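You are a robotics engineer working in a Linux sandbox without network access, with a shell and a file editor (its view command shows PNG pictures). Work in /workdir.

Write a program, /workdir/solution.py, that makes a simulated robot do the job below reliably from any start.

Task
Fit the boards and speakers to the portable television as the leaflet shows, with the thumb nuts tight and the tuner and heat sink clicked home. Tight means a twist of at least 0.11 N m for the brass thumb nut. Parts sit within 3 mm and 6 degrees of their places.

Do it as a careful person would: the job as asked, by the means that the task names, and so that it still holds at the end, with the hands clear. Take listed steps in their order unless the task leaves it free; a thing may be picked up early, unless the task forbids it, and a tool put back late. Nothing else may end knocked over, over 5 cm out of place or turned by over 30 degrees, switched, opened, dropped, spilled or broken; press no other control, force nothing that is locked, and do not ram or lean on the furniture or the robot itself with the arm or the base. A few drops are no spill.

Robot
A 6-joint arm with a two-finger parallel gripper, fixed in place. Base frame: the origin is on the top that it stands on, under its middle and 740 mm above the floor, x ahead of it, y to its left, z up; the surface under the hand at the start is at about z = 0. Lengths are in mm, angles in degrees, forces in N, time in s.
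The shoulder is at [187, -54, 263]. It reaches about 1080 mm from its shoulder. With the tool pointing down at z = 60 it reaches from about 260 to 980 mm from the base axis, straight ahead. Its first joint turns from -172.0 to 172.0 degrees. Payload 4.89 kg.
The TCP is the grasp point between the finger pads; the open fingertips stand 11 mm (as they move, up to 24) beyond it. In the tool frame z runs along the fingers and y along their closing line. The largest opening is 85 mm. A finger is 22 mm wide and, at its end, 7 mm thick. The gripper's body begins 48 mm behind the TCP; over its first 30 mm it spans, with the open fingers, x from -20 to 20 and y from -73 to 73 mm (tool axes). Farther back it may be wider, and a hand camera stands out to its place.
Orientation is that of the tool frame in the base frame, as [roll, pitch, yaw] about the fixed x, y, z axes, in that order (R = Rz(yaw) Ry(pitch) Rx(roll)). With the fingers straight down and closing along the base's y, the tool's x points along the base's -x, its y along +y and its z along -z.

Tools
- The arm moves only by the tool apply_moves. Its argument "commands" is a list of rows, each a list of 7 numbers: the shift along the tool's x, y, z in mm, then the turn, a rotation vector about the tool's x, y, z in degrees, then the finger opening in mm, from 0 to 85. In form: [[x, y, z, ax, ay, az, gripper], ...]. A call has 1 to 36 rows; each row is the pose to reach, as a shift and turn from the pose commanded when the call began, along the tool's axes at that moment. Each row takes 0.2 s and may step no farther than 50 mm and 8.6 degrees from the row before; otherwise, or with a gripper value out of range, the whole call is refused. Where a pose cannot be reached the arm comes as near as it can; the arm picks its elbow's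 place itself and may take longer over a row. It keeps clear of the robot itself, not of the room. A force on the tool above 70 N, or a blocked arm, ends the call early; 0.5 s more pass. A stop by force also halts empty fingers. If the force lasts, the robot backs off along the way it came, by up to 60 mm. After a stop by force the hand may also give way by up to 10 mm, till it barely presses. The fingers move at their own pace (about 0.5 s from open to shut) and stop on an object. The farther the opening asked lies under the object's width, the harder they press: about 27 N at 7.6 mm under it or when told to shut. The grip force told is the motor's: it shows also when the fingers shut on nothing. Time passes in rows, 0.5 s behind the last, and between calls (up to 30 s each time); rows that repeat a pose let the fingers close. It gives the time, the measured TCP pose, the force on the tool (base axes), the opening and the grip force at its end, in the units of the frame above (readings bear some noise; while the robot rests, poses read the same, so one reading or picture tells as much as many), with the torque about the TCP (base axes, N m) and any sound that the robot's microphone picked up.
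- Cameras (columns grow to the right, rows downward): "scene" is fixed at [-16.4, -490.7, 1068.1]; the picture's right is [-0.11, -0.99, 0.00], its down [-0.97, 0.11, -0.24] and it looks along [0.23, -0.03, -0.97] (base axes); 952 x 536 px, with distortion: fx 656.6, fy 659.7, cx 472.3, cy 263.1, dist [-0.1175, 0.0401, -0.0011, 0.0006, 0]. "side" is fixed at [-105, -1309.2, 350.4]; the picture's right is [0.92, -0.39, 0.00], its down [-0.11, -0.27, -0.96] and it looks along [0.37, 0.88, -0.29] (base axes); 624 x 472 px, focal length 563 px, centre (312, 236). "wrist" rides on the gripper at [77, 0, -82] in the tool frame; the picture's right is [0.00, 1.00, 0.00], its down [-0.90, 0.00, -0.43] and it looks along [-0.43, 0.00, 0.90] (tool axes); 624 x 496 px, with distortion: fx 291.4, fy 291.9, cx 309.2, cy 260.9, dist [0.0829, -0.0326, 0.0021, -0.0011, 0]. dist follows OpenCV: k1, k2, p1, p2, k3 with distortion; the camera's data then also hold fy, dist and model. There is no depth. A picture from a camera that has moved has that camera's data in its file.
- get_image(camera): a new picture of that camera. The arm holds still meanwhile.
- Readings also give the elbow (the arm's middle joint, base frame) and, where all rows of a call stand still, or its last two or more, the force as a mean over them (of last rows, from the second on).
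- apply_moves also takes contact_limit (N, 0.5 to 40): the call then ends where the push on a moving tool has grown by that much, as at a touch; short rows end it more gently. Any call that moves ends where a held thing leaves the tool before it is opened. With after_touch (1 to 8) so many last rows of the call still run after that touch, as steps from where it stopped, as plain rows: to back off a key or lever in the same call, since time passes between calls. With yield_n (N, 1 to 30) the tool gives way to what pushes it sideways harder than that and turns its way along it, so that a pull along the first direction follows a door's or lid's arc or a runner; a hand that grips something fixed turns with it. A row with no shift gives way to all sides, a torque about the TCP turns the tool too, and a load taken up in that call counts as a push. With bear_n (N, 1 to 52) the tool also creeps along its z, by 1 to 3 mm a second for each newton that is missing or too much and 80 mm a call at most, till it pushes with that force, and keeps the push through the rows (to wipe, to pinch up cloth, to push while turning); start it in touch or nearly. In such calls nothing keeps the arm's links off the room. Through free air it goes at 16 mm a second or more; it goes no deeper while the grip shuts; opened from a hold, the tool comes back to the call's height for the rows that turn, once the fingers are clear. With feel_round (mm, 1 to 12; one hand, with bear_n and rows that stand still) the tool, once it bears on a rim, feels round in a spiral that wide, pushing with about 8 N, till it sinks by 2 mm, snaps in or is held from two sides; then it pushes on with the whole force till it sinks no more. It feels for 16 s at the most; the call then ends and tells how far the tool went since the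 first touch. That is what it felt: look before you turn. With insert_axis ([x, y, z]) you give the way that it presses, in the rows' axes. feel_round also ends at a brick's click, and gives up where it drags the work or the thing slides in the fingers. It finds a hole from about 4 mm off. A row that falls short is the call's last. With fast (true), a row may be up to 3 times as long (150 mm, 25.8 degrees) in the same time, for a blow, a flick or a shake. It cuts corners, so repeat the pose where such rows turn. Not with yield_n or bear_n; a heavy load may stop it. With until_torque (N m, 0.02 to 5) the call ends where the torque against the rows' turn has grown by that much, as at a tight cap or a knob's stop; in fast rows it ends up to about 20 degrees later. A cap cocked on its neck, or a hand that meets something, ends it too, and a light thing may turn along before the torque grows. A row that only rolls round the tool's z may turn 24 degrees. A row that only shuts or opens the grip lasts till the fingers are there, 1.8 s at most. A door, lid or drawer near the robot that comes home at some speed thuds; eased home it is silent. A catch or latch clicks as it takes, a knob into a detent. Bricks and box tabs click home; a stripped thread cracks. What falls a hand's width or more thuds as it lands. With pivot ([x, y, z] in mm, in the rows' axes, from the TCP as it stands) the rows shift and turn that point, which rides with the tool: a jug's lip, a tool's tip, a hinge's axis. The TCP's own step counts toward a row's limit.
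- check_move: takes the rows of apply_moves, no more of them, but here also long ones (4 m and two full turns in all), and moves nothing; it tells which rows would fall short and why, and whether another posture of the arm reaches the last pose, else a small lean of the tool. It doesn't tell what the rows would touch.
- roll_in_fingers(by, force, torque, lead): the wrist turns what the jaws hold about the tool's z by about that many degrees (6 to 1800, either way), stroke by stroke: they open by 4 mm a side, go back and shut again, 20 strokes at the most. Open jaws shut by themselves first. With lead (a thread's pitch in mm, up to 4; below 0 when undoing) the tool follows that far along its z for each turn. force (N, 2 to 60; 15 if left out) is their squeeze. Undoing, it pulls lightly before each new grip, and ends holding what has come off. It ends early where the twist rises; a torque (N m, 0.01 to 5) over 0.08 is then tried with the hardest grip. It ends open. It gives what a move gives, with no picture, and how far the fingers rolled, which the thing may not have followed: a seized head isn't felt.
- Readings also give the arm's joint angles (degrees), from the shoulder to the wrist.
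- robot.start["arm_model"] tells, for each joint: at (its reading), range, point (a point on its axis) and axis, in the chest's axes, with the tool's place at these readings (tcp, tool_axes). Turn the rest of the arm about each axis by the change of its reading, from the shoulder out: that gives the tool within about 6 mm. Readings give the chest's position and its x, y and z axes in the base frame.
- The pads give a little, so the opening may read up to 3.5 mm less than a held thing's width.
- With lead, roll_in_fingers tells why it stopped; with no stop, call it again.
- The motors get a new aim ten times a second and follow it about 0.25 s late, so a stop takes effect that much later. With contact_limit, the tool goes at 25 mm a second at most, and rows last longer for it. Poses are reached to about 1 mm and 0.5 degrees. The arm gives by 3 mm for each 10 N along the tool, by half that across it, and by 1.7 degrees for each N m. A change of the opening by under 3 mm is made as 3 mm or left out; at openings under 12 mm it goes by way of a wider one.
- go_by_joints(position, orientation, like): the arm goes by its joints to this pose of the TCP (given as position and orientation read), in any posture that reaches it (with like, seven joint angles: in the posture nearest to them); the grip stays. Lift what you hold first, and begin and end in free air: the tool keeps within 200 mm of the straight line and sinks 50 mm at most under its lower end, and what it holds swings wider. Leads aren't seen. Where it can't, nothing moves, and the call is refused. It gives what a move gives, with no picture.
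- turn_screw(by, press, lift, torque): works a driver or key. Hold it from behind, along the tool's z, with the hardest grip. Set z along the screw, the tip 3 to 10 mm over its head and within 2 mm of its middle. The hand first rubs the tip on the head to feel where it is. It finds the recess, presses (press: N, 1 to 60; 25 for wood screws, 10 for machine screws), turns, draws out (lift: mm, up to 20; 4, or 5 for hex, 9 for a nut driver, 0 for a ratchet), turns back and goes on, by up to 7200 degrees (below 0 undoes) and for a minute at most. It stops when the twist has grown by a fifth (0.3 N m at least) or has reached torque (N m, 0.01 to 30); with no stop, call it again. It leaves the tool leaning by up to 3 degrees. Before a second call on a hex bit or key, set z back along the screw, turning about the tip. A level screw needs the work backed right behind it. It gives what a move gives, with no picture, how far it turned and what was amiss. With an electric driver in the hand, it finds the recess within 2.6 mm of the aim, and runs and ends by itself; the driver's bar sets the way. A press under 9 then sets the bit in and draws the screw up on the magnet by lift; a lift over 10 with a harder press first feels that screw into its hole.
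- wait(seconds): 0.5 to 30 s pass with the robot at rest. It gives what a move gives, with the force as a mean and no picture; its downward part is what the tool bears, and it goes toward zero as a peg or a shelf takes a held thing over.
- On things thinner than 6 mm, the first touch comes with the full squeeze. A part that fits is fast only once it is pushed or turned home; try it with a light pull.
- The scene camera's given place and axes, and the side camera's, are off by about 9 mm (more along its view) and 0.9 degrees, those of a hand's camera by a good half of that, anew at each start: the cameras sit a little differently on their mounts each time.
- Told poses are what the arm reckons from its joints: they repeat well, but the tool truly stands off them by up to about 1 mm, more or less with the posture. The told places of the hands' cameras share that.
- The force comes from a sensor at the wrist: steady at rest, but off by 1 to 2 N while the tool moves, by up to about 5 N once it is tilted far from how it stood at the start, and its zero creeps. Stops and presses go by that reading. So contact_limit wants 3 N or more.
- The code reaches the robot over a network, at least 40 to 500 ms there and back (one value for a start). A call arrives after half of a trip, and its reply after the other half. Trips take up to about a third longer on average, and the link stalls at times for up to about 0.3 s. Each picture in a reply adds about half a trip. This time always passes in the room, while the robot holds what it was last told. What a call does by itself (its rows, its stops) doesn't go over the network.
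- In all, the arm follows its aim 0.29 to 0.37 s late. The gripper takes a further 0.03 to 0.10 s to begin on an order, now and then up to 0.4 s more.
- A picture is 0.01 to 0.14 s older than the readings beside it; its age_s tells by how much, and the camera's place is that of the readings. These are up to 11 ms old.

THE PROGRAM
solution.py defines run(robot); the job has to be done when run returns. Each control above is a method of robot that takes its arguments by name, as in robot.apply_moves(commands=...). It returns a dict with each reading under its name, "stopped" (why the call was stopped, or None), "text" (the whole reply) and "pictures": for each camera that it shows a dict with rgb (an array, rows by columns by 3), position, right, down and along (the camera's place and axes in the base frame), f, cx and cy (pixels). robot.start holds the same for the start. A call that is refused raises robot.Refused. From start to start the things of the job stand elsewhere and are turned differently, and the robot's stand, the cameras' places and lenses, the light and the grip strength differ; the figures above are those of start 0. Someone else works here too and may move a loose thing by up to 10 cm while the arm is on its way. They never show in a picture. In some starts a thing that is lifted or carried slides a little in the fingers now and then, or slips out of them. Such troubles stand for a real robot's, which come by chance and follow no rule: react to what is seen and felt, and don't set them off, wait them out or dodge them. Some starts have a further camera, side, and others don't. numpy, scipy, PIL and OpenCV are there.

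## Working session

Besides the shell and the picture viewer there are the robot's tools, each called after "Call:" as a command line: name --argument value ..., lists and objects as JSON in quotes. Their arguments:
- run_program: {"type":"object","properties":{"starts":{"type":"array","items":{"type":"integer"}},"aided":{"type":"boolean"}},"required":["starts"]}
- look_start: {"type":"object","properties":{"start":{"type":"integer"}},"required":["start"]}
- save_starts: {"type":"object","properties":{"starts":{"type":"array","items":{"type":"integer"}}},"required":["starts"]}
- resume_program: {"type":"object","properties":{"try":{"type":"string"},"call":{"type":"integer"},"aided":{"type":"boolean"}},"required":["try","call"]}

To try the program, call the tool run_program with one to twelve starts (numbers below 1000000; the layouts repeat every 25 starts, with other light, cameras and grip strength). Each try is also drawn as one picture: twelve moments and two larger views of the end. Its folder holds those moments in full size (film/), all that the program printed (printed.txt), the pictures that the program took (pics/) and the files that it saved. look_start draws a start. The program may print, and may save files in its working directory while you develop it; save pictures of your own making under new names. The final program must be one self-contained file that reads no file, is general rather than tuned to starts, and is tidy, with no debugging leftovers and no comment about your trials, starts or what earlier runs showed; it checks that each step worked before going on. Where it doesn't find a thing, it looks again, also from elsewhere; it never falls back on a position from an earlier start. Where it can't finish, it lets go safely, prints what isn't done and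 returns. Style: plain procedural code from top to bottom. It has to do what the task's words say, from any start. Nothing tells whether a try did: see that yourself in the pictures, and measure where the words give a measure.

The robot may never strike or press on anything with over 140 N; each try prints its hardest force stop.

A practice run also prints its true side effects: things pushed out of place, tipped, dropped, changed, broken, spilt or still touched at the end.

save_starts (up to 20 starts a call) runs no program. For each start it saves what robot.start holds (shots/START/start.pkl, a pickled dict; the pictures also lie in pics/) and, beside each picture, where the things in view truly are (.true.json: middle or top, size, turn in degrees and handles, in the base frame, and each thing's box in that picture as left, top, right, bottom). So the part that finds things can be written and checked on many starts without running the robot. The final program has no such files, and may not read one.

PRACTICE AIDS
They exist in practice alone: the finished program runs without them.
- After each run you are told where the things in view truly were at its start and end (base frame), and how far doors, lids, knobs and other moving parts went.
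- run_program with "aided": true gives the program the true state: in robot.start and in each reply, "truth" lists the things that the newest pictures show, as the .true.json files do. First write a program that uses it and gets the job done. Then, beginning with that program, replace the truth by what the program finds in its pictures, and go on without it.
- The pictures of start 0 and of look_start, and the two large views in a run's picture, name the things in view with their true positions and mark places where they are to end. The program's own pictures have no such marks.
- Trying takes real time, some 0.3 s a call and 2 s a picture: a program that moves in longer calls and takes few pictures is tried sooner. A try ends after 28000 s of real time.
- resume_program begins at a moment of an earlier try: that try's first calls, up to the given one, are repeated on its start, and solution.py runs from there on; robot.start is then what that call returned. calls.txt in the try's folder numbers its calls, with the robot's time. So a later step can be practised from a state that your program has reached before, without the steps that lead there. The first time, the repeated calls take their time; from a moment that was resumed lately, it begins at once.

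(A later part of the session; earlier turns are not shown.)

View /workdir/pics/m3.png

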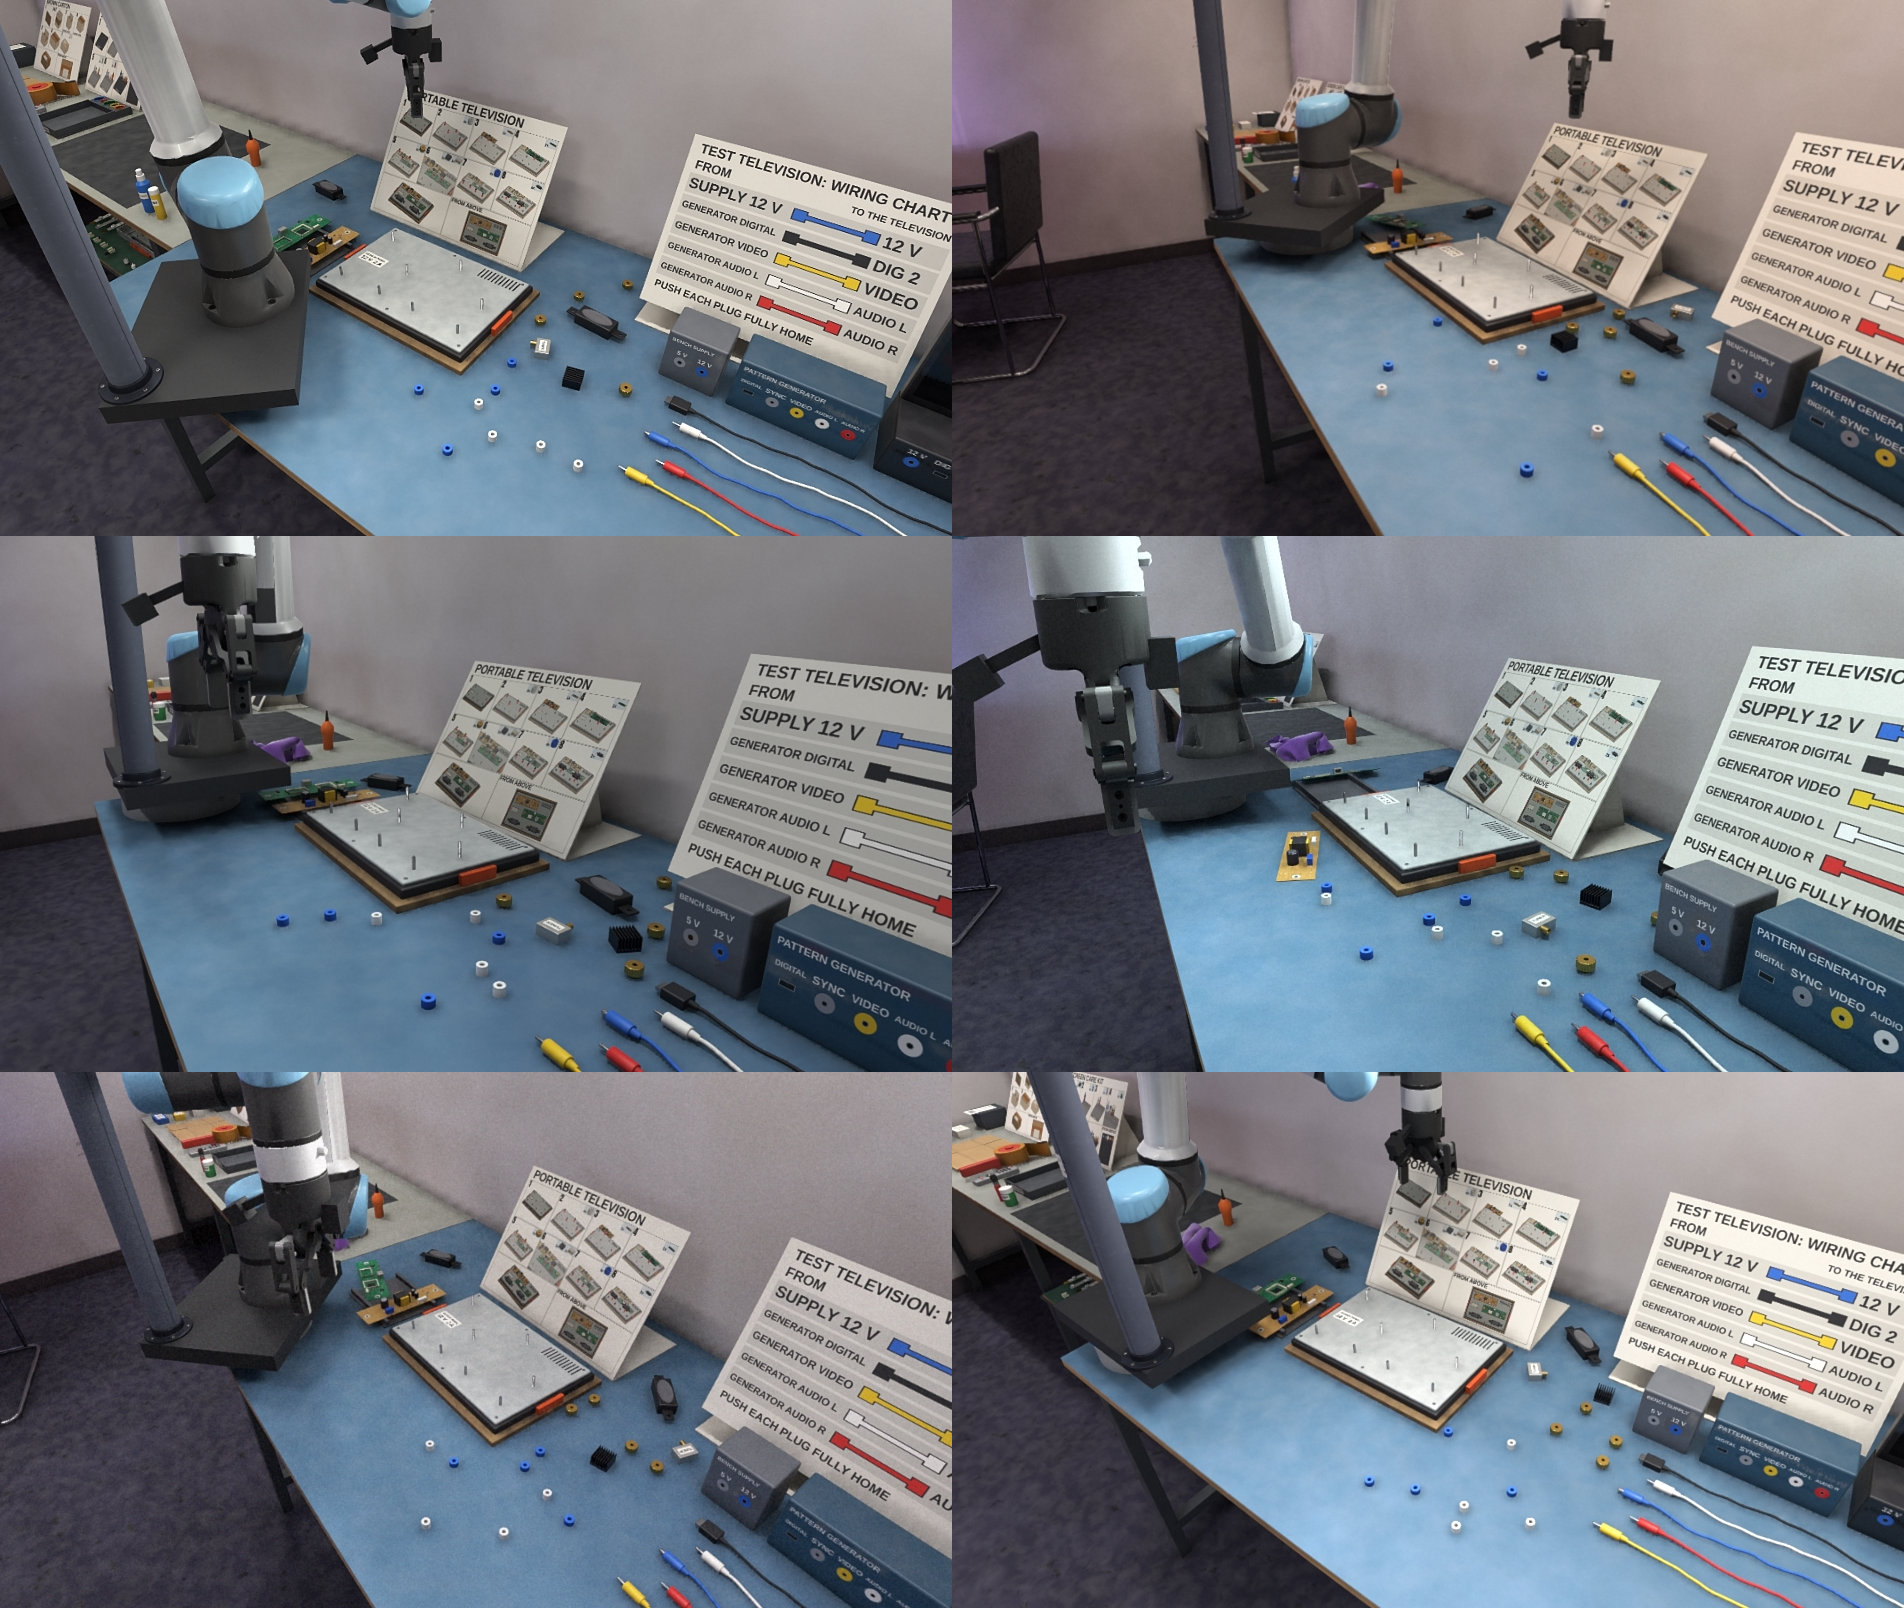

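Call:
look_start --start 21

```text
t: 0.0
position: [-131.6, -764.7, 239.6]
orientation: [180.0, 0.0, -180.0]
contact_force: [0.0, 0.0, 0.0]
ft_torque: [0.0, 0.0, 0.0]
opening: 85.3
finger_force: 0.0
joint angles: [-113.9, 43.9, 0.0, 59.0, 103.0, 90.0, -113.8]
elbow: [-52.9, -271.9, 568.8]
chest position: [0.1, -0.0, 263.1]
chest axes: [[1.0, 0.0, 0.0], [0.0, 1.0, 0.0], [0.0, 0.0, 1.0]]
pictures: runs/003_start21/pics/000_scene.png, runs/003_start21/pics/000_wrist.png, runs/003_start21/pics/000_side.png
```

```bash
mkdir -p /workdir/dev && cd /workdir && cat > dev/lib0.py <<'EOF'
import numpy as np, cv2, pickle, time
from scipy.spatial.transform import Rotation as Rot

class S: pass
def note(r):
    S.r=r; S.p=np.array(r['position'],float); S.R=Rot.from_euler('xyz',r['orientation'],degrees=True).as_matrix()
    return r
def down(yaw, pitch=0):
    # yaw: heading of the direction the camera looks to
    return Rot.from_euler('z',yaw,degrees=True).as_matrix()@Rot.from_euler('y',-pitch,degrees=True).as_matrix()@np.diag([-1.,1,-1])
def rows_to(p,R,g,step=45,turn=8):
    d=S.R.T@(np.array(p,float)-S.p); rv=Rot.from_matrix(S.R.T@R).as_rotvec(degrees=True)
    n=int(max(1,np.ceil(np.linalg.norm(d)/step),np.ceil(np.linalg.norm(rv)/turn)))
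    return [[*map(float,d*k/n),*map(float,rv*k/n),float(g)] for k in range(1,n+1)]
def go(robot,p,R,g=85,step=45,**kw):
    rows=rows_to(p,R,g,step)
    r=note(robot.apply_moves(commands=rows+[rows[-1]],**kw))
    return r
def cam_pose(c,R):
    return np.array(c,float)-R@np.array([77,0,-82.])
EOF
cat > dev/e1.py <<'EOF'
def run(robot):
    note(robot.start)
    print(robot.start.keys())
    out=[]
    def shot(c,R):
        t=time.time()
        r=go(robot,cam_pose(c,R),R)
        print(r['text'],list(r.get('pictures',{})), time.time()-t)
        print('want',cam_pose(c,R))
        if 'wrist' not in r.get('pictures',{}):
            r=robot.get_image(camera='wrist')
            print(r['text'])
        print([(t['name'],t.get('centre'),t.get('size'),t.get('yaw')) for t in r.get('truth',[])])
        out.append(r)
    R=down(0)
    shot([200,-450,380],R)
    R=down(0,25)
    for z,x in ((330,330),(230,280)):
        for y in (-330,-430,-530,-620):
            shot([x,y,z],R)
    pickle.dump(out,open('out.pkl','wb'))
EOF
cat dev/lib0.py dev/e1.py > solution.py
python3 - <<'EOF'
import pickle,numpy as np,cv2
d=pickle.load(open('/workdir/shots/0/start.pkl','rb'))
def ray(c,u,v):
    K=np.array([[c['f'],0,c['cx']],[0,c.get('fy',c['f']),c['cy']],[0,0,1]])
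    x,y=cv2.undistortPoints(np.array([[[u,v]]],float),K,np.array(c.get('dist',np.zeros(5))))[0,0]
    return c['right']*x+c['down']*y+c['along']
def tri(a,pa,b,pb):
    A=np.zeros((3,3));B=np.zeros(3)
    for c,p in((a,pa),(b,pb)):
        r=ray(c,*p);r/=np.linalg.norm(r);M=np.eye(3)-np.outer(r,r);A+=M;B+=M@c['position']
    return np.linalg.solve(A,B)
s,t=d['pictures']['scene'],d['pictures']['side']
print(tri(s,(264,27),t,(408,108)),tri(s,(555,0),t,(560,126)),tri(s,(550,166),t,(460,303)))
for p in [(305,190),(550,166),(315,347),(541,325),(526,177),(308,197),(284,337),(287,480)]:
    r=ray(s,*p);print(p,s['position']-r*s['position'][2]/r[2])
EOF
```

```text
[ 561.72799884 -254.50856992  256.8844415 ] [ 556.40915738 -675.78479425  258.85272475] [ 403.12292687 -674.23841068    2.46780288]
(305, 190) [ 402.6046801  -244.06190604    0.        ]
(550, 166) [ 399.50662934 -672.24034666    0.        ]
(315, 347) [ 129.82071052 -247.31481489    0.        ]
(541, 325) [ 126.25670532 -619.5834826     0.        ]
(526, 177) [ 383.74542505 -627.92735535    0.        ]
(308, 197) [ 389.19544029 -248.7588554     0.        ]
(284, 337) [ 151.44425175 -196.68829539    0.        ]
(287, 480) [ -76.14759308 -188.89692964    0.        ]
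```

```bash
cd /workdir && cat > dev/e1.py <<'EOF'
def run(robot):
    note(robot.start)
    print(robot.start.keys())
    out=[]
    def shot(c,R):
        t=time.time()
        r=go(robot,cam_pose(c,R),R)
        print(r['text'],list(r.get('pictures',{})), time.time()-t)
        print('want',cam_pose(c,R))
        r=robot.get_image(camera='wrist')
        print(r['text'])
        print([(t['name'],t.get('centre'),t.get('size'),t.get('yaw')) for t in r.get('truth',[])])
        out.append(r)
    R=down(0)
    shot([200,-450,380],R)
    R=down(0,33)
    n=np.array([-.852,0,.524]);u=np.array([.524,0,.852])
    for s in (260,180,110):
        for y in (-310,-410,-510,-610):
            shot(np.array([402,y,0])+u*s+n*150,R)
    pickle.dump(out,open('out.pkl','wb'))
EOF
cat dev/lib0.py dev/e1.py > solution.py
```

```text
(no output)
```

Call:
run_program --starts '[0]' --aided true

```text
start 0: the program ran to its end; ended at 23 s after 26 calls; force stops 0; side effects: none; picture: runs/004_start0/film.png
truly, at the start (base frame, mm): white spacer middle [198.0, -813.0, 6.0], turned -177.0 degrees; blue bush middle [41.0, -798.0, 5.0], turned 176.0 degrees; white spacer middle [145.0, -792.0, 6.0], turned -52.0 degrees; blue bush middle [64.0, -655.0, 5.0], turned -121.0 degrees; white spacer middle [173.0, -682.0, 6.0], turned -92.0 degrees; blue bush middle [73.0, -570.0, 5.0], turned 80.0 degrees; white spacer middle [104.0, -631.0, 6.0], turned -170.0 degrees; blue bush middle [108.0, -876.0, 5.0], turned -144.0 degrees; slim speaker middle [411.0, -191.0, 12.0], turned 164.0 degrees; slim speaker middle [316.0, -737.0, 12.0], turned 166.0 degrees; brown supply board middle [232.0, -180.0, 28.0], turned 0.0 degrees; green signal board middle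 [232.0, -90.0, 23.0], turned 0.0 degrees; brass thumb nut middle [324.0, -799.0, 7.0], turned -24.0 degrees; brass thumb nut middle [280.0, -801.0, 7.0], turned -101.0 degrees; brass thumb nut middle [239.0, -671.0, 7.0], turned -133.0 degrees; brass thumb nut middle [383.0, -846.0, 7.0], turned -92.0 degrees
truly, at the end (base frame, mm): white spacer middle [198.0, -813.0, 6.0], turned -177.0 degrees; blue bush middle [41.0, -798.0, 5.0], turned 176.0 degrees; white spacer middle [145.0, -792.0, 6.0], turned -52.0 degrees; blue bush middle [64.0, -655.0, 5.0], turned -121.0 degrees; white spacer middle [173.0, -682.0, 6.0], turned -92.0 degrees; blue bush middle [73.0, -570.0, 5.0], turned 80.0 degrees; white spacer middle [104.0, -631.0, 6.0], turned -170.0 degrees; blue bush middle [108.0, -876.0, 5.0], turned -144.0 degrees; slim speaker middle [411.0, -191.0, 12.0], turned 164.0 degrees; slim speaker middle [316.0, -737.0, 12.0], turned 166.0 degrees; brown supply board middle [232.0, -180.0, 28.0], turned 0.0 degrees; green signal board middle [232.0, -90.0, 23.0], turned 0.0 degrees; brass thumb nut middle [324.0, -799.0, 7.0], turned -24.0 degrees; brass thumb nut middle [280.0, -801.0, 7.0], turned -101.0 degrees; brass thumb nut middle [239.0, -671.0, 7.0], turned -133.0 degrees; brass thumb nut middle [383.0, -846.0, 7.0], turned -92.0 degrees
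 12.0], -52.0), ('blue bush', [64.0, -655.0, 5.0], [15.0, 15.0, 10.0], -121.0), ('white spacer', [173.0, -682.0, 6.0], [13.0, 13.0, 12.0], -92.0), ('blue bush', [73.0, -570.0, 5.0], [15.0, 15.0, 10.0], 80.0), ('white spacer', [104.0, -631.0, 6.0], [13.0, 13.0, 12.0], -170.0), ('blue bush', [108.0, -876.0, 5.0], [15.0, 15.0, 10.0], -144.0), ('slim speaker', [411.0, -191.0, 12.0], [118.0, 34.0, 24.0], 164.0), ('slim speaker', [316.0, -737.0, 12.0], [118.0, 34.0, 24.0], 166.0), ('brown supply board', [232.0, -180.0, 28.0], [200.0, 56.0, 25.0], 0.0), ('green signal board', [232.0, -90.0, 23.0], [200.0, 56.0, 15.0], 0.0), ('brass thumb nut', [324.0, -799.0, 7.0], [20.0, 20.0, 14.0], -24.0), ('brass thumb nut', [280.0, -801.0, 7.0], [20.0, 20.0, 14.0], -101.0), ('brass thumb nut', [239.0, -671.0, 7.0], [20.0, 20.0, 14.0], -133.0), ('brass thumb nut', [383.0, -846.0, 7.0], [20.0, 20.0, 14.0], -92.0)]
t: 23.3
position: [441.4, -610.4, 145.2]
orientation: [179.7, 33.1, 179.6]
contact_force: [-0.2, 3.7, -2.5]
ft_torque: [-0.46, -0.18, -0.28]
opening: 85.0
finger_force: 0.1
joint angles: [-79.5, 37.3, 0.0, 95.2, 139.0, 57.5, -77.3]
elbow: [114.0, -252.0, 600.9]
joints allow a turn about the tool's z of: [250.0, -90.0]
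chest position: [-0.1, 0.0, 263.0]
chest axes: [[1.0, -0.0001, 0.0], [0.0001, 1.0, 0.0], [0.0, 0.0, 1.0]] [] 1.3844327926635742
want [ 441.0780346  -610.          145.48621912]
taken
[('white spacer', [198.0, -813.0, 6.0], [13.0, 13.0, 12.0], -177.0), ('blue bush', [41.0, -798.0, 5.0], [15.0, 15.0, 10.0], 176.0), ('white spacer', [145.0, -792.0, 6.0], [13.0, 13.0, 12.0], -52.0), ('blue bush', [64.0, -655.0, 5.0], [15.0, 15.0, 10.0], -121.0), ('white spacer', [173.0, -682.0, 6.0], [13.0, 13.0, 12.0], -92.0), ('blue bush', [73.0, -570.0, 5.0], [15.0, 15.0, 10.0], 80.0), ('white spacer', [104.0, -631.0, 6.0], [13.0, 13.0, 12.0], -170.0), ('blue bush', [108.0, -876.0, 5.0], [15.0, 15.0, 10.0], -144.0), ('slim speaker', [411.0, -191.0, 12.0], [118.0, 34.0, 24.0], 164.0), ('slim speaker', [316.0, -737.0, 12.0], [118.0, 34.0, 24.0], 166.0), ('brown supply board', [232.0, -180.0, 28.0], [200.0, 56.0, 25.0], 0.0), ('green signal board', [232.0, -90.0, 23.0], [200.0, 56.0, 15.0], 0.0), ('brass thumb nut', [324.0, -799.0, 7.0], [20.0, 20.0, 14.0], -24.0), ('brass thumb nut', [280.0, -801.0, 7.0], [20.0, 20.0, 14.0], -101.0), ('brass thumb nut', [239.0, -671.0, 7.0], [20.0, 20.0, 14.0], -133.0), ('brass thumb nut', [383.0, -846.0, 7.0], [20.0, 20.0, 14.0], -92.0)]
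```

```bash
cd /workdir && ls -R runs/004_start0 | head -60; cat runs/004_start0/calls.txt | cut -c1-200 | head; head -c 1500 runs/004_start0/printed.txt
```

```text
runs/004_start0:
calls.txt
film
film.png
out.pkl
pics
printed.txt
solution.py

runs/004_start0/film:
00_0s.png
01_0s.png
02_6s.png
03_6s.png
04_6s.png
05_12s.png
06_12s.png
07_19s.png
08_19s.png
09_19s.png
10_23s.png
11_23s.png

runs/004_start0/pics:
000_scene.json
000_scene.png
000_side.json
000_side.png
000_wrist.json
000_wrist.png
002_wrist.json
002_wrist.png
004_wrist.json
004_wrist.png
007_wrist.json
007_wrist.png
009_wrist.json
009_wrist.png
011_wrist.json
011_wrist.png
014_wrist.json
014_wrist.png
016_wrist.json
016_wrist.png
018_wrist.json
018_wrist.png
020_wrist.json
020_wrist.png
023_wrist.json
023_wrist.png
025_wrist.json
025_wrist.png
027_wrist.json
027_wrist.png
029_wrist.json
029_wrist.png
1 2.5 s apply_moves
2 2.5 s get_image
3 4.8 s apply_moves
4 4.9 s get_image
5 6.3 s apply_moves
6 6.4 s get_image
7 7.9 s apply_moves
8 7.9 s get_image
9 9.4 s apply_moves
10 9.4 s get_image
dict_keys(['stopped', 'text', 't', 'position', 'orientation', 'contact_force', 'ft_torque', 'opening', 'finger_force', 'joint angles', 'elbow', 'chest position', 'chest axes', 'truth', 'pictures', 'arm_model'])
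t: 2.5
position: [276.8, -450.0, 298.1]
orientation: [-180.0, -0.1, -179.9]
contact_force: [-0.4, -0.3, 0.3]
ft_torque: [0.02, -0.06, 0.0]
opening: 85.0
finger_force: 0.1
joint angles: [-79.8, 2.5, 0.0, 109.6, 112.1, 90.1, -79.9]
elbow: [70.0, -17.1, 687.8]
joints allow a turn about the tool's z of: [250.0, -90.0]
chest position: [-0.1, 0.0, 263.0]
chest axes: [[1.0, 0.0001, 0.0], [-0.0001, 1.0, 0.0], [0.0, 0.0, 1.0]] [] 2.3793869018554688
want [ 277. -450.  298.]
taken
[('white spacer', [198.0, -813.0, 6.0], [13.0, 13.0, 12.0], -177.0), ('blue bush', [41.0, -798.0, 5.0], [15.0, 15.0, 10.0], 176.0), ('white spacer', [145.0, -792.0, 6.0], [13.0, 13.0, 12.0], -52.0), ('blue bush', [64.0, -655.0, 5.0], [15.0, 15.0, 10.0], -121.0), ('white spacer', [173.0, -682.0, 6.0], [13.0, 13.0, 12.0], -92.0), ('blue bush', [73.0, -570.0, 5.0], [15.0, 15.0, 10.0], 80.0), ('white spacer', [104.0, -631.0, 6.0], [13.0, 13.0, 12.0], -170.0), ('blue bush', [108.0, -876.0, 5.0], [15.0, 15.0, 10.0], -144.0), ('slim speaker', [411.0, -191.0, 12.0], [118.0, 34.0, 24.0], 164.0), ('slim speaker', [316.0, -737.0, 12.0], [118.0, 34.0, 24.0], 166.0), ('brown supply board', [232.0, -180.0, 28.0], [200.0, 56.0, 25.0], 0.0), ('green signal board', [232.0, -90.0, 23.0], [200.0, 56.0, 15.0], 0.0), ('bras
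```

```bash
cd /workdir && cat > dev/vis0.py <<'EOF'
import numpy as np, cv2, pickle
def K(c): return np.array([[c['f'],0,c['cx']],[0,c.get('fy',c['f']),c['cy']],[0,0,1.]])
def project(c,P):
    P=np.asarray(P,float); q=(P-c['position'])@np.array([c['right'],c['down'],c['along']]).T
    x,y=q[...,0]/q[...,2],q[...,1]/q[...,2]
    k1,k2,p1,p2,k3=c.get('dist',np.zeros(5)); r=x*x+y*y; s=1+k1*r+k2*r*r+k3*r**3
    u=x*s+2*p1*x*y+p2*(r+2*x*x); v=y*s+p1*(r+2*y*y)+2*p2*x*y
    bad=(q[...,2]<=0)|(r>2.6)
    return np.stack([np.where(bad,-99,u*c['f']+c['cx']),np.where(bad,-99,v*c.get('fy',c['f'])+c['cy'])],-1)
def rect(c,o,ex,ey,w,h,res):
    g=np.stack(np.meshgrid(np.arange(0,w,res),np.arange(0,h,res)),-1)
    P=np.array(o,float)+g[...,:1]*np.array(ex)+g[...,1:]*np.array(ey)
    uv=project(c,P).astype(np.float32)
    return cv2.remap(c['rgb'],uv[...,0],uv[...,1],cv2.INTER_CUBIC)
EOF
python3 - <<'EOF'
import sys; sys.path.insert(0,'/workdir/dev')
from vis0 import *
out=pickle.load(open('/workdir/runs/004_start0/out.pkl','rb'))
ims=[np.rot90(r['pictures']['wrist']['rgb'],2)[:,:,::-1] for r in out]
cv2.imwrite('/workdir/pics/a.png',np.vstack([np.hstack(ims[1+4*k:5+4*k])[100:] for k in range(3)]))
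cv2.imwrite('/workdir/pics/b.png',cv2.resize(ims[0],None,fx=2,fy=2,interpolation=cv2.INTER_CUBIC))
EOF
```

```text
(no output)
```

View /workdir/pics/a.png

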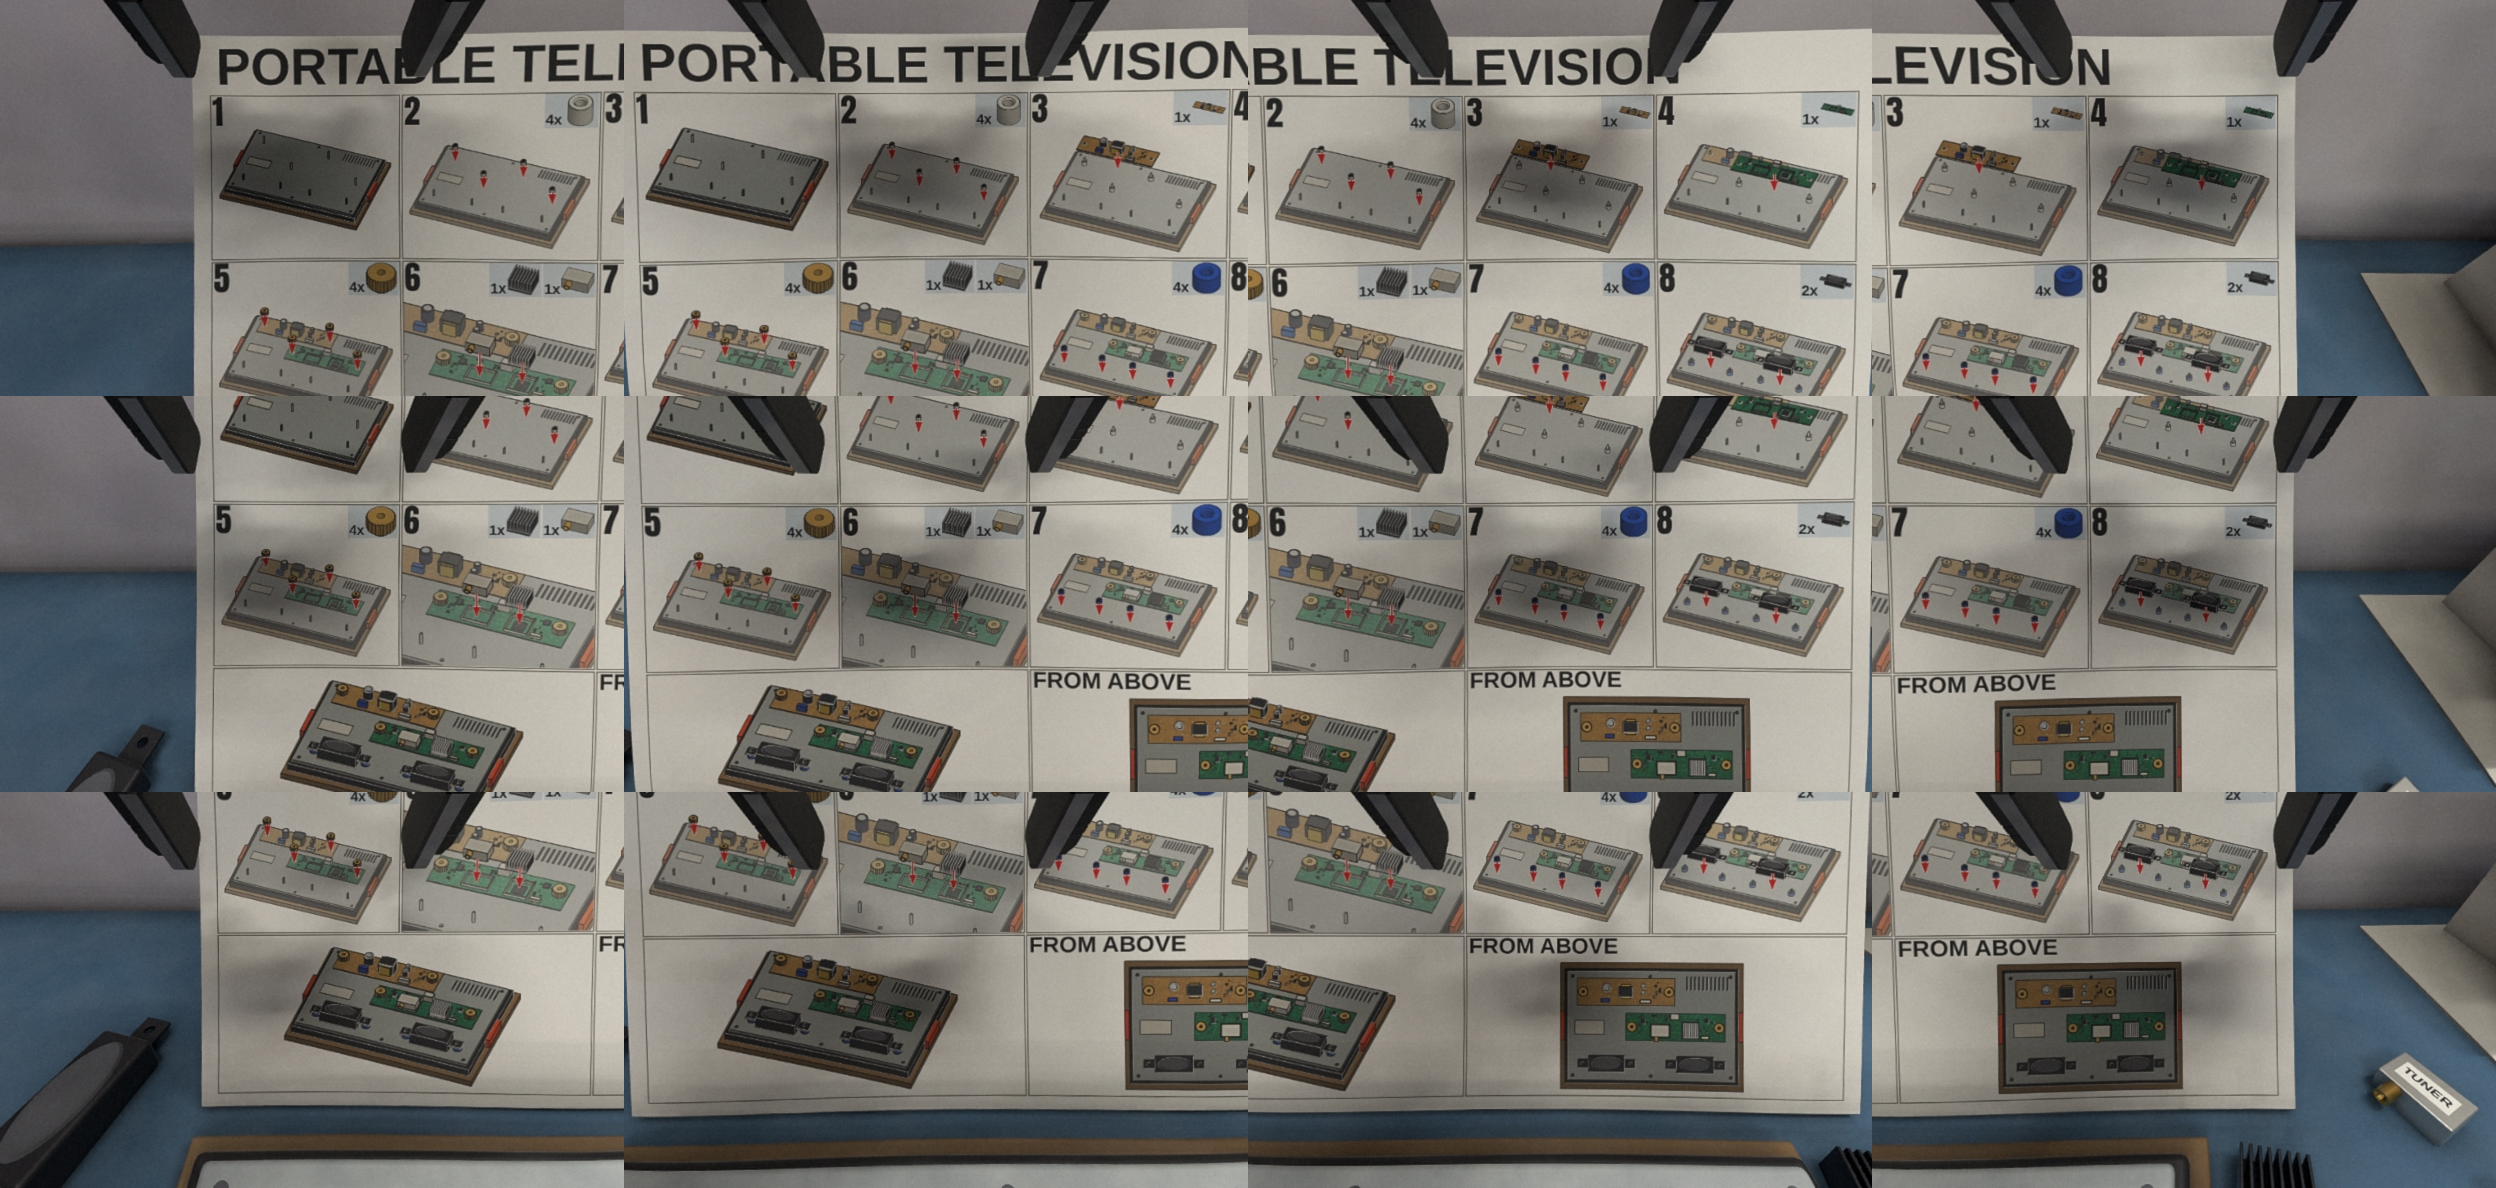

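```bash
cd /workdir && python3 - <<'EOF'
import cv2,numpy as np
a=cv2.imread('pics/a.png')
def c(x0,y0,x1,y1): 
    i=cv2.resize(a[y0:y1,x0:x1],(900,int(900*(y1-y0)/(x1-x0))),interpolation=cv2.INTER_CUBIC); return np.clip(i*1.35,0,255).astype(np.uint8)
A=c(1550,945,1760,1100);B=c(402,505,602,668);C=c(275,935,530,1090)
D=cv2.imread('pics/b.png')[300:900,200:1100]
W=np.zeros((1400,1800,3),np.uint8)
W[:A.shape[0],:900]=A;W[:B.shape[0],900:]=B;W[760:760+C.shape[0],:900]=C;W[760:760+D.shape[0],900:]=D
cv2.imwrite('pics/c.png',W)
EOF
```

```text
(no output)
```

View /workdir/pics/c.png

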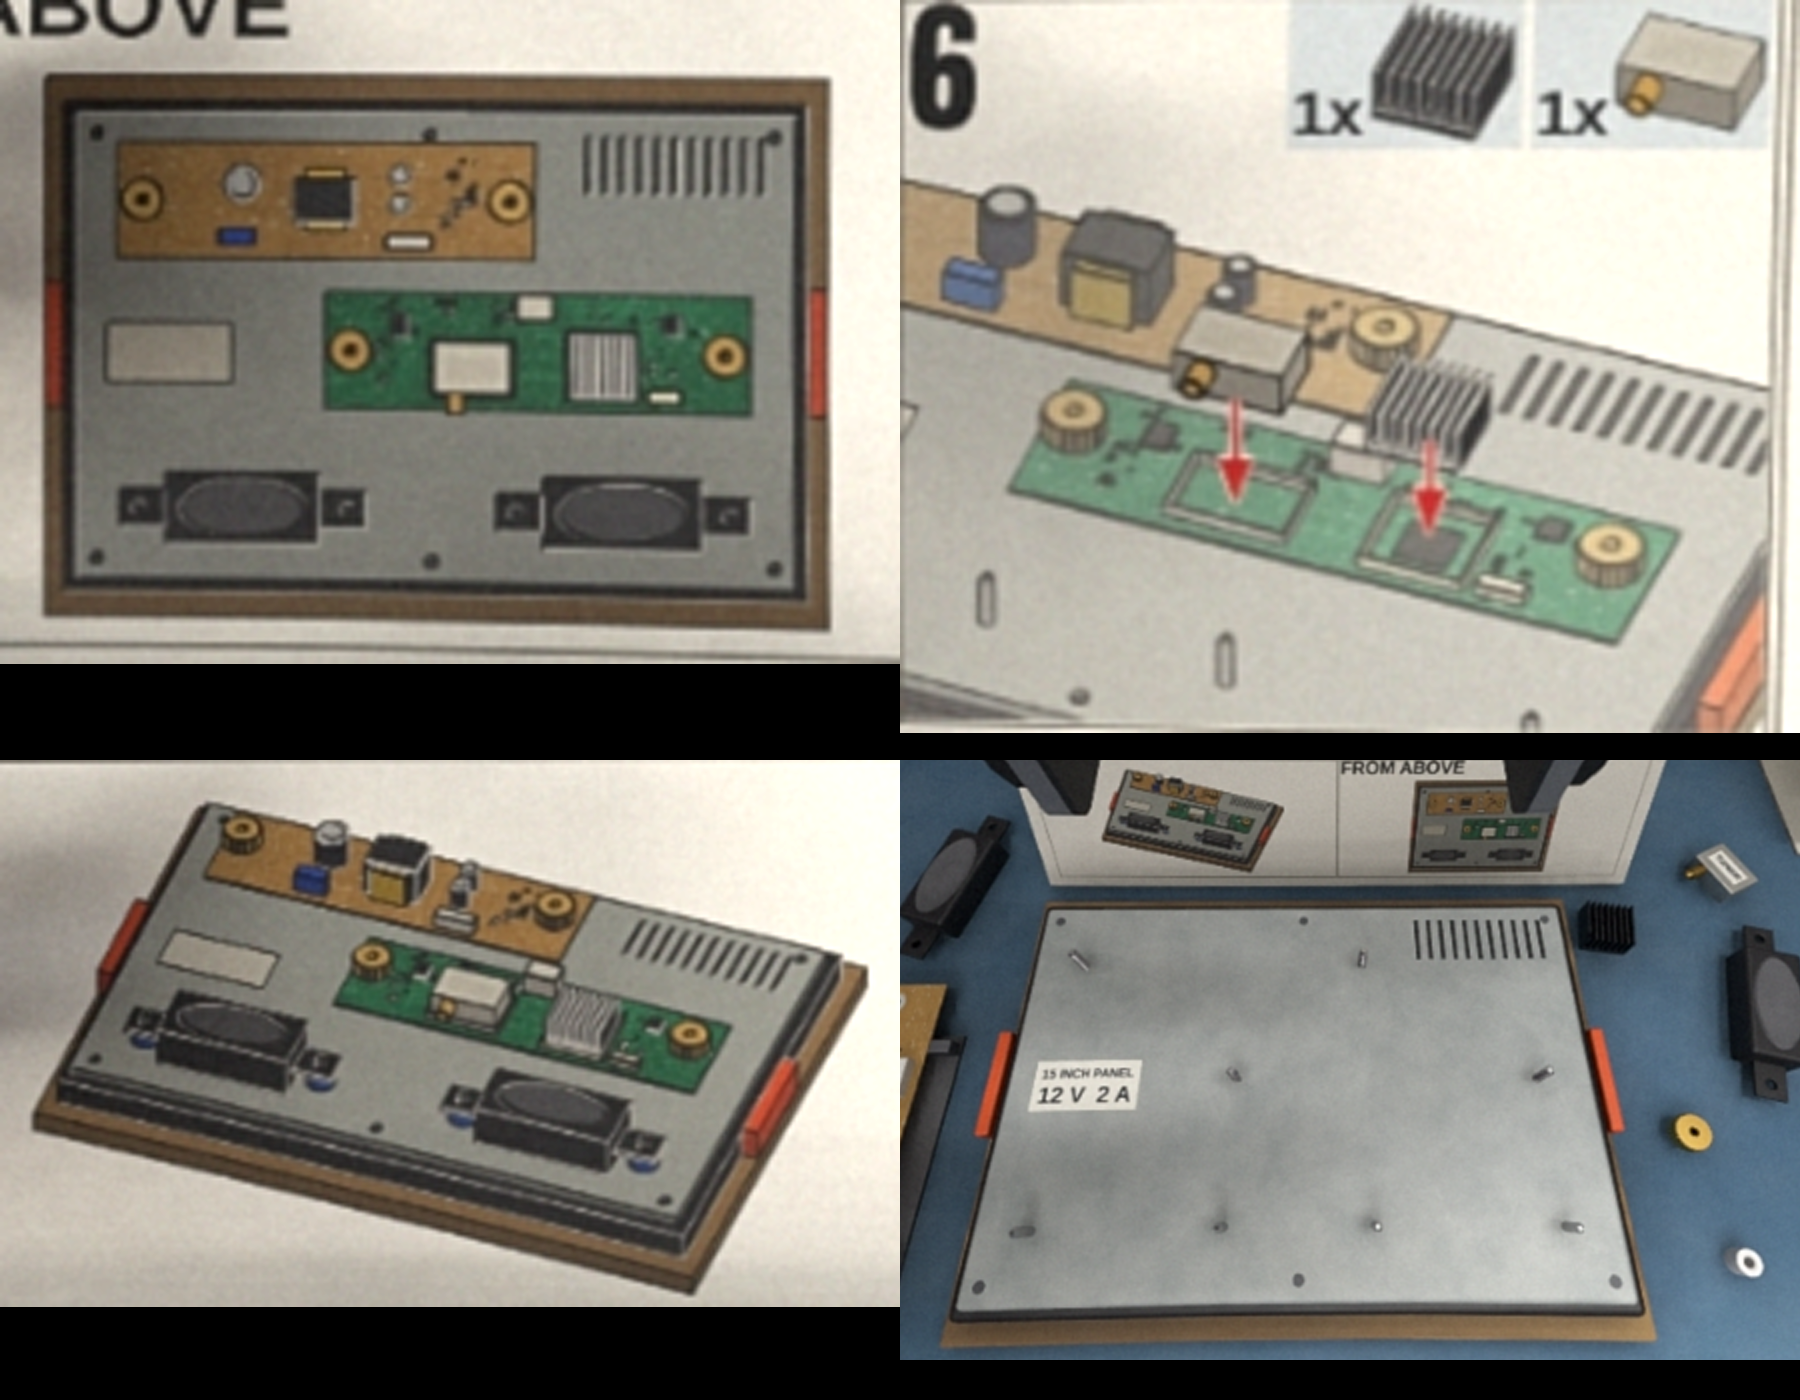

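```bash
cd /workdir && cat > dev/e2.py <<'EOF'
def run(robot):
    note(robot.start)
    out=[]
    def shot(tag,p,R,g=85):
        r=go(robot,p,R,g)
        q=robot.get_image(camera='wrist')
        print(tag,np.round(np.array(r['position'])-p,2),np.round(Rot.from_matrix(R.T@S.R).as_rotvec(degrees=True),2),r['stopped'],r['joint angles'],r['opening'])
        out.append(dict(tag=tag,r={k:v for k,v in r.items() if k!='truth'},c=q['pictures']['wrist']))
    def at(tag,target,yaw,dist,ang=15,pitch=0,g=85):
        R=down(yaw,pitch); a=np.radians(ang); y=np.radians(yaw)
        c=np.array(target,float)-dist*np.array([np.sin(a)*np.cos(y),np.sin(a)*np.sin(y),-np.cos(a)])
        shot(tag,cam_pose(c,R),R,g)
    tv=[258,-435,30]
    for yaw in (0,45,90): at('tv',tv,yaw,300,8)
    at('tv',tv,0,230,8)
    for yaw in (-45,-90,-135,-180): at('tv',tv,yaw,300,8)
    at('tv',tv,-90,420,8)
    for yaw in (-180,-90,0):
        for t in ([320,-340,30],[300,-520,30],[200,-520,30],[200,-350,30]):
            at('tvnear',t,yaw,170,20)
    at('tv',tv,0,300,8)
    for name,t,yaws in (('sink',[362,-650,15],(0,-90)),('tuner',[410,-735,15],(0,-45)),('spk',[316,-737,20],(0,-90)),('nut',[260,-740,10],(-90,0)),('spacer',[104,-631,10],(0,-90,-180))):
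        for yaw in yaws: at(name,t,yaw,150,20)
    at('mid',[150,-600,0],0,300,8)
    for g in (85,70,55,40,25,12,0):
        shot('fingers',np.array([100,-480,150.]),down(0),g)
    at('mid',[260,-350,0],0,300,8)
    for t in ([260,-200,18],[290,-130,18],[330,-60,18],[411,-191,20]):
        for yaw in (0,40):
            R=down(yaw); shot('boards',np.array(t)+[50,0,110],R)
    shot('boards',np.array([330,-150,230.]),down(0))
    shot('boards',np.array([330,-150,230.]),down(90))
    shot('boards',np.array([300,-200,130.]),down(90))
    shot('boards',np.array([290,-100,130.]),down(90))
    shot('high',np.array([330,-300,400.]),down(0))
    for y in (-300,-550,-750):
        shot('high',np.array([280,y,450.]),down(0,10))
    shot('high',np.array([200,-750,450.]),down(-90,10))
    pickle.dump(out,open('out.pkl','wb'))
EOF
cat dev/lib0.py dev/e2.py > solution.py
```

```text
(no output)
```

Call:
run_program --starts '[0]'

```text
start 0: the program ran to its end; ended at 109 s after 118 calls; force stops 0; side effects: none; picture: runs/005_start0/film.png
truly, at the start (base frame, mm): white spacer middle [198.0, -813.0, 6.0], turned -177.0 degrees; blue bush middle [41.0, -798.0, 5.0], turned 176.0 degrees; white spacer middle [145.0, -792.0, 6.0], turned -52.0 degrees; blue bush middle [64.0, -655.0, 5.0], turned -121.0 degrees; white spacer middle [173.0, -682.0, 6.0], turned -92.0 degrees; blue bush middle [73.0, -570.0, 5.0], turned 80.0 degrees; white spacer middle [104.0, -631.0, 6.0], turned -170.0 degrees; blue bush middle [108.0, -876.0, 5.0], turned -144.0 degrees; slim speaker middle [411.0, -191.0, 12.0], turned 164.0 degrees; slim speaker middle [316.0, -737.0, 12.0], turned 166.0 degrees; brown supply board middle [232.0, -180.0, 28.0], turned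 0.0 degrees; green signal board middle [232.0, -90.0, 23.0], turned 0.0 degrees; brass thumb nut middle [324.0, -799.0, 7.0], turned -24.0 degrees; brass thumb nut middle [280.0, -801.0, 7.0], turned -101.0 degrees; brass thumb nut middle [239.0, -671.0, 7.0], turned -133.0 degrees; brass thumb nut middle [383.0, -846.0, 7.0], turned -92.0 degrees
truly, at the end (base frame, mm): white spacer middle [198.0, -813.0, 6.0], turned -177.0 degrees; blue bush middle [41.0, -798.0, 5.0], turned 176.0 degrees; white spacer middle [145.0, -792.0, 6.0], turned -52.0 degrees; blue bush middle [64.0, -655.0, 5.0], turned -121.0 degrees; white spacer middle [173.0, -682.0, 6.0], turned -92.0 degrees; blue bush middle [73.0, -570.0, 5.0], turned 80.0 degrees; white spacer middle [104.0, -631.0, 6.0], turned -170.0 degrees; blue bush middle [108.0, -876.0, 5.0], turned -144.0 degrees; slim speaker middle [411.0, -191.0, 12.0], turned 164.0 degrees; slim speaker middle [316.0, -737.0, 12.0], turned 166.0 degrees; brown supply board middle [232.0, -180.0, 28.0], turned 0.0 degrees; green signal board middle [232.0, -90.0, 23.0], turned 0.0 degrees; brass thumb nut middle [324.0, -799.0, 7.0], turned -24.0 degrees; brass thumb nut middle [280.0, -801.0, 7.0], turned -101.0 degrees; brass thumb nut middle [239.0, -671.0, 7.0], turned -133.0 degrees; brass thumb nut middle [383.0, -846.0, 7.0], turned -92.0 degrees
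, 175.0] 69.8
fingers [  28.4 -133.3   -6.7] [  0.39  -0.23 -88.3 ] None [-96.3, 28.3, 0.0, 101.7, 130.0, 89.6, 175.4] 55.4
fingers [  27.6 -132.1   -5.5] [  0.39  -0.23 -88.3 ] None [-96.4, 28.1, 0.0, 101.9, 130.0, 89.6, 175.3] 40.2
fingers [  26.8 -130.9   -5.7] [  0.39  -0.23 -88.3 ] None [-96.5, 28.0, 0.0, 102.1, 130.1, 89.6, 175.2] 25.4
fingers [  25.8 -130.9   -6. ] [  0.79  -0.61 -87.8 ] None [-96.8, 27.9, 0.0, 102.2, 130.1, 89.1, 175.4] 12.1
fingers [  24.9 -130.    -6. ] [  0.79  -0.61 -87.8 ] None [-96.9, 27.8, 0.0, 102.4, 130.2, 89.1, 175.3] 0.0
mid [-170.65 -257.9   -71.18] [  1.19  -0.84 -87.7 ] None [-97.1, 27.5, 0.0, 102.9, 130.5, 88.7, 175.1] 85.0
boards [-185.3 -405.6   15.7] [  1.19  -0.84 -87.7 ] None [-97.1, 27.3, 0.0, 103.3, 130.6, 88.7, 175.1] 85.0
boards [-184.2 -399.5   16. ] [  1.31  -0.35 -47.7 ] None [-97.1, 26.7, 0.0, 104.3, 131.0, 88.7, 175.1] 85.0
boards [-214.3 -467.    15.8] [  1.59  -1.21 -87.2 ] None [-97.4, 26.3, 0.0, 104.9, 131.3, 88.2, 175.4] 85.0
boards [-212.  -457.4   15.8] [  1.78  -0.55 -47.2 ] None [-97.3, 25.3, 0.0, 106.5, 132.0, 88.2, 175.5] 85.0
boards [-251.9 -523.4   15.6] [  2.07  -1.51 -87.19] None [-97.5, 24.9, 0.0, 107.3, 132.2, 87.7, 175.2] 85.0
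boards [-249.6 -512.8   15.2] [  2.29  -0.66 -47.2 ] None [-97.4, 23.8, 0.0, 109.1, 133.0, 87.7, 175.3] 85.0
boards [-330.7 -379.6   13.3] [  2.47  -1.89 -87.19] None [-97.7, 23.5, 0.0, 109.5, 133.1, 87.2, 175.1] 85.0
boards [-329.  -376.7   13.3] [  2.76  -0.87 -47.3 ] None [-97.5, 23.2, 0.0, 110.1, 133.3, 87.2, 175.2] 85.0
boards [-197.6 -414.9  -85.8] [  2.47  -1.89 -87.19] None [-97.6, 22.9, 0.0, 110.5, 133.4, 87.2, 175.2] 85.0
boards [-185.8 -386.2  -80.4] [3.29 0.47 2.29] None [-96.9, 19.3, 0.0, 114.9, 134.3, 86.7, 175.4] 85.0
boards [-145.1 -308.6   18.6] [3.3  0.44 1.29] None [-96.0, 16.6, 0.0, 119.1, 135.8, 86.7, 175.3] 85.0
boards [-123.6 -366.9   16.3] [3.3  0.22 0.59] None [-95.2, 12.5, 0.0, 125.2, 137.7, 86.7, 175.5] 85.0
high [-163.8 -166.8 -252.8] [  2.76  -2.42 -89.38] None [-95.2, 12.4, 0.0, 125.1, 137.4, 86.7, 175.5] 85.0
high [-114.5 -164.8 -300.7] [ -5.03   5.47 -89.22] None [-95.3, 11.9, 0.0, 125.4, 137.1, 86.7, 175.4] 85.0
high [-115.7   84.3 -298.6] [ -4.59   5.13 -88.74] None [-95.7, 11.6, 0.0, 125.3, 136.8, 86.2, 175.4] 85.0
high [-115.9  282.1 -296.6] [ -4.59   5.13 -88.74] None [-95.7, 11.6, 0.0, 124.9, 136.4, 86.2, 175.4] 85.0
high [ -36.9  282.4 -295.8] [ -15.01   -6.5  -177.69] None [-96.1, 11.4, 0.0, 125.0, 136.3, 85.7, 175.0] 85.0
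```

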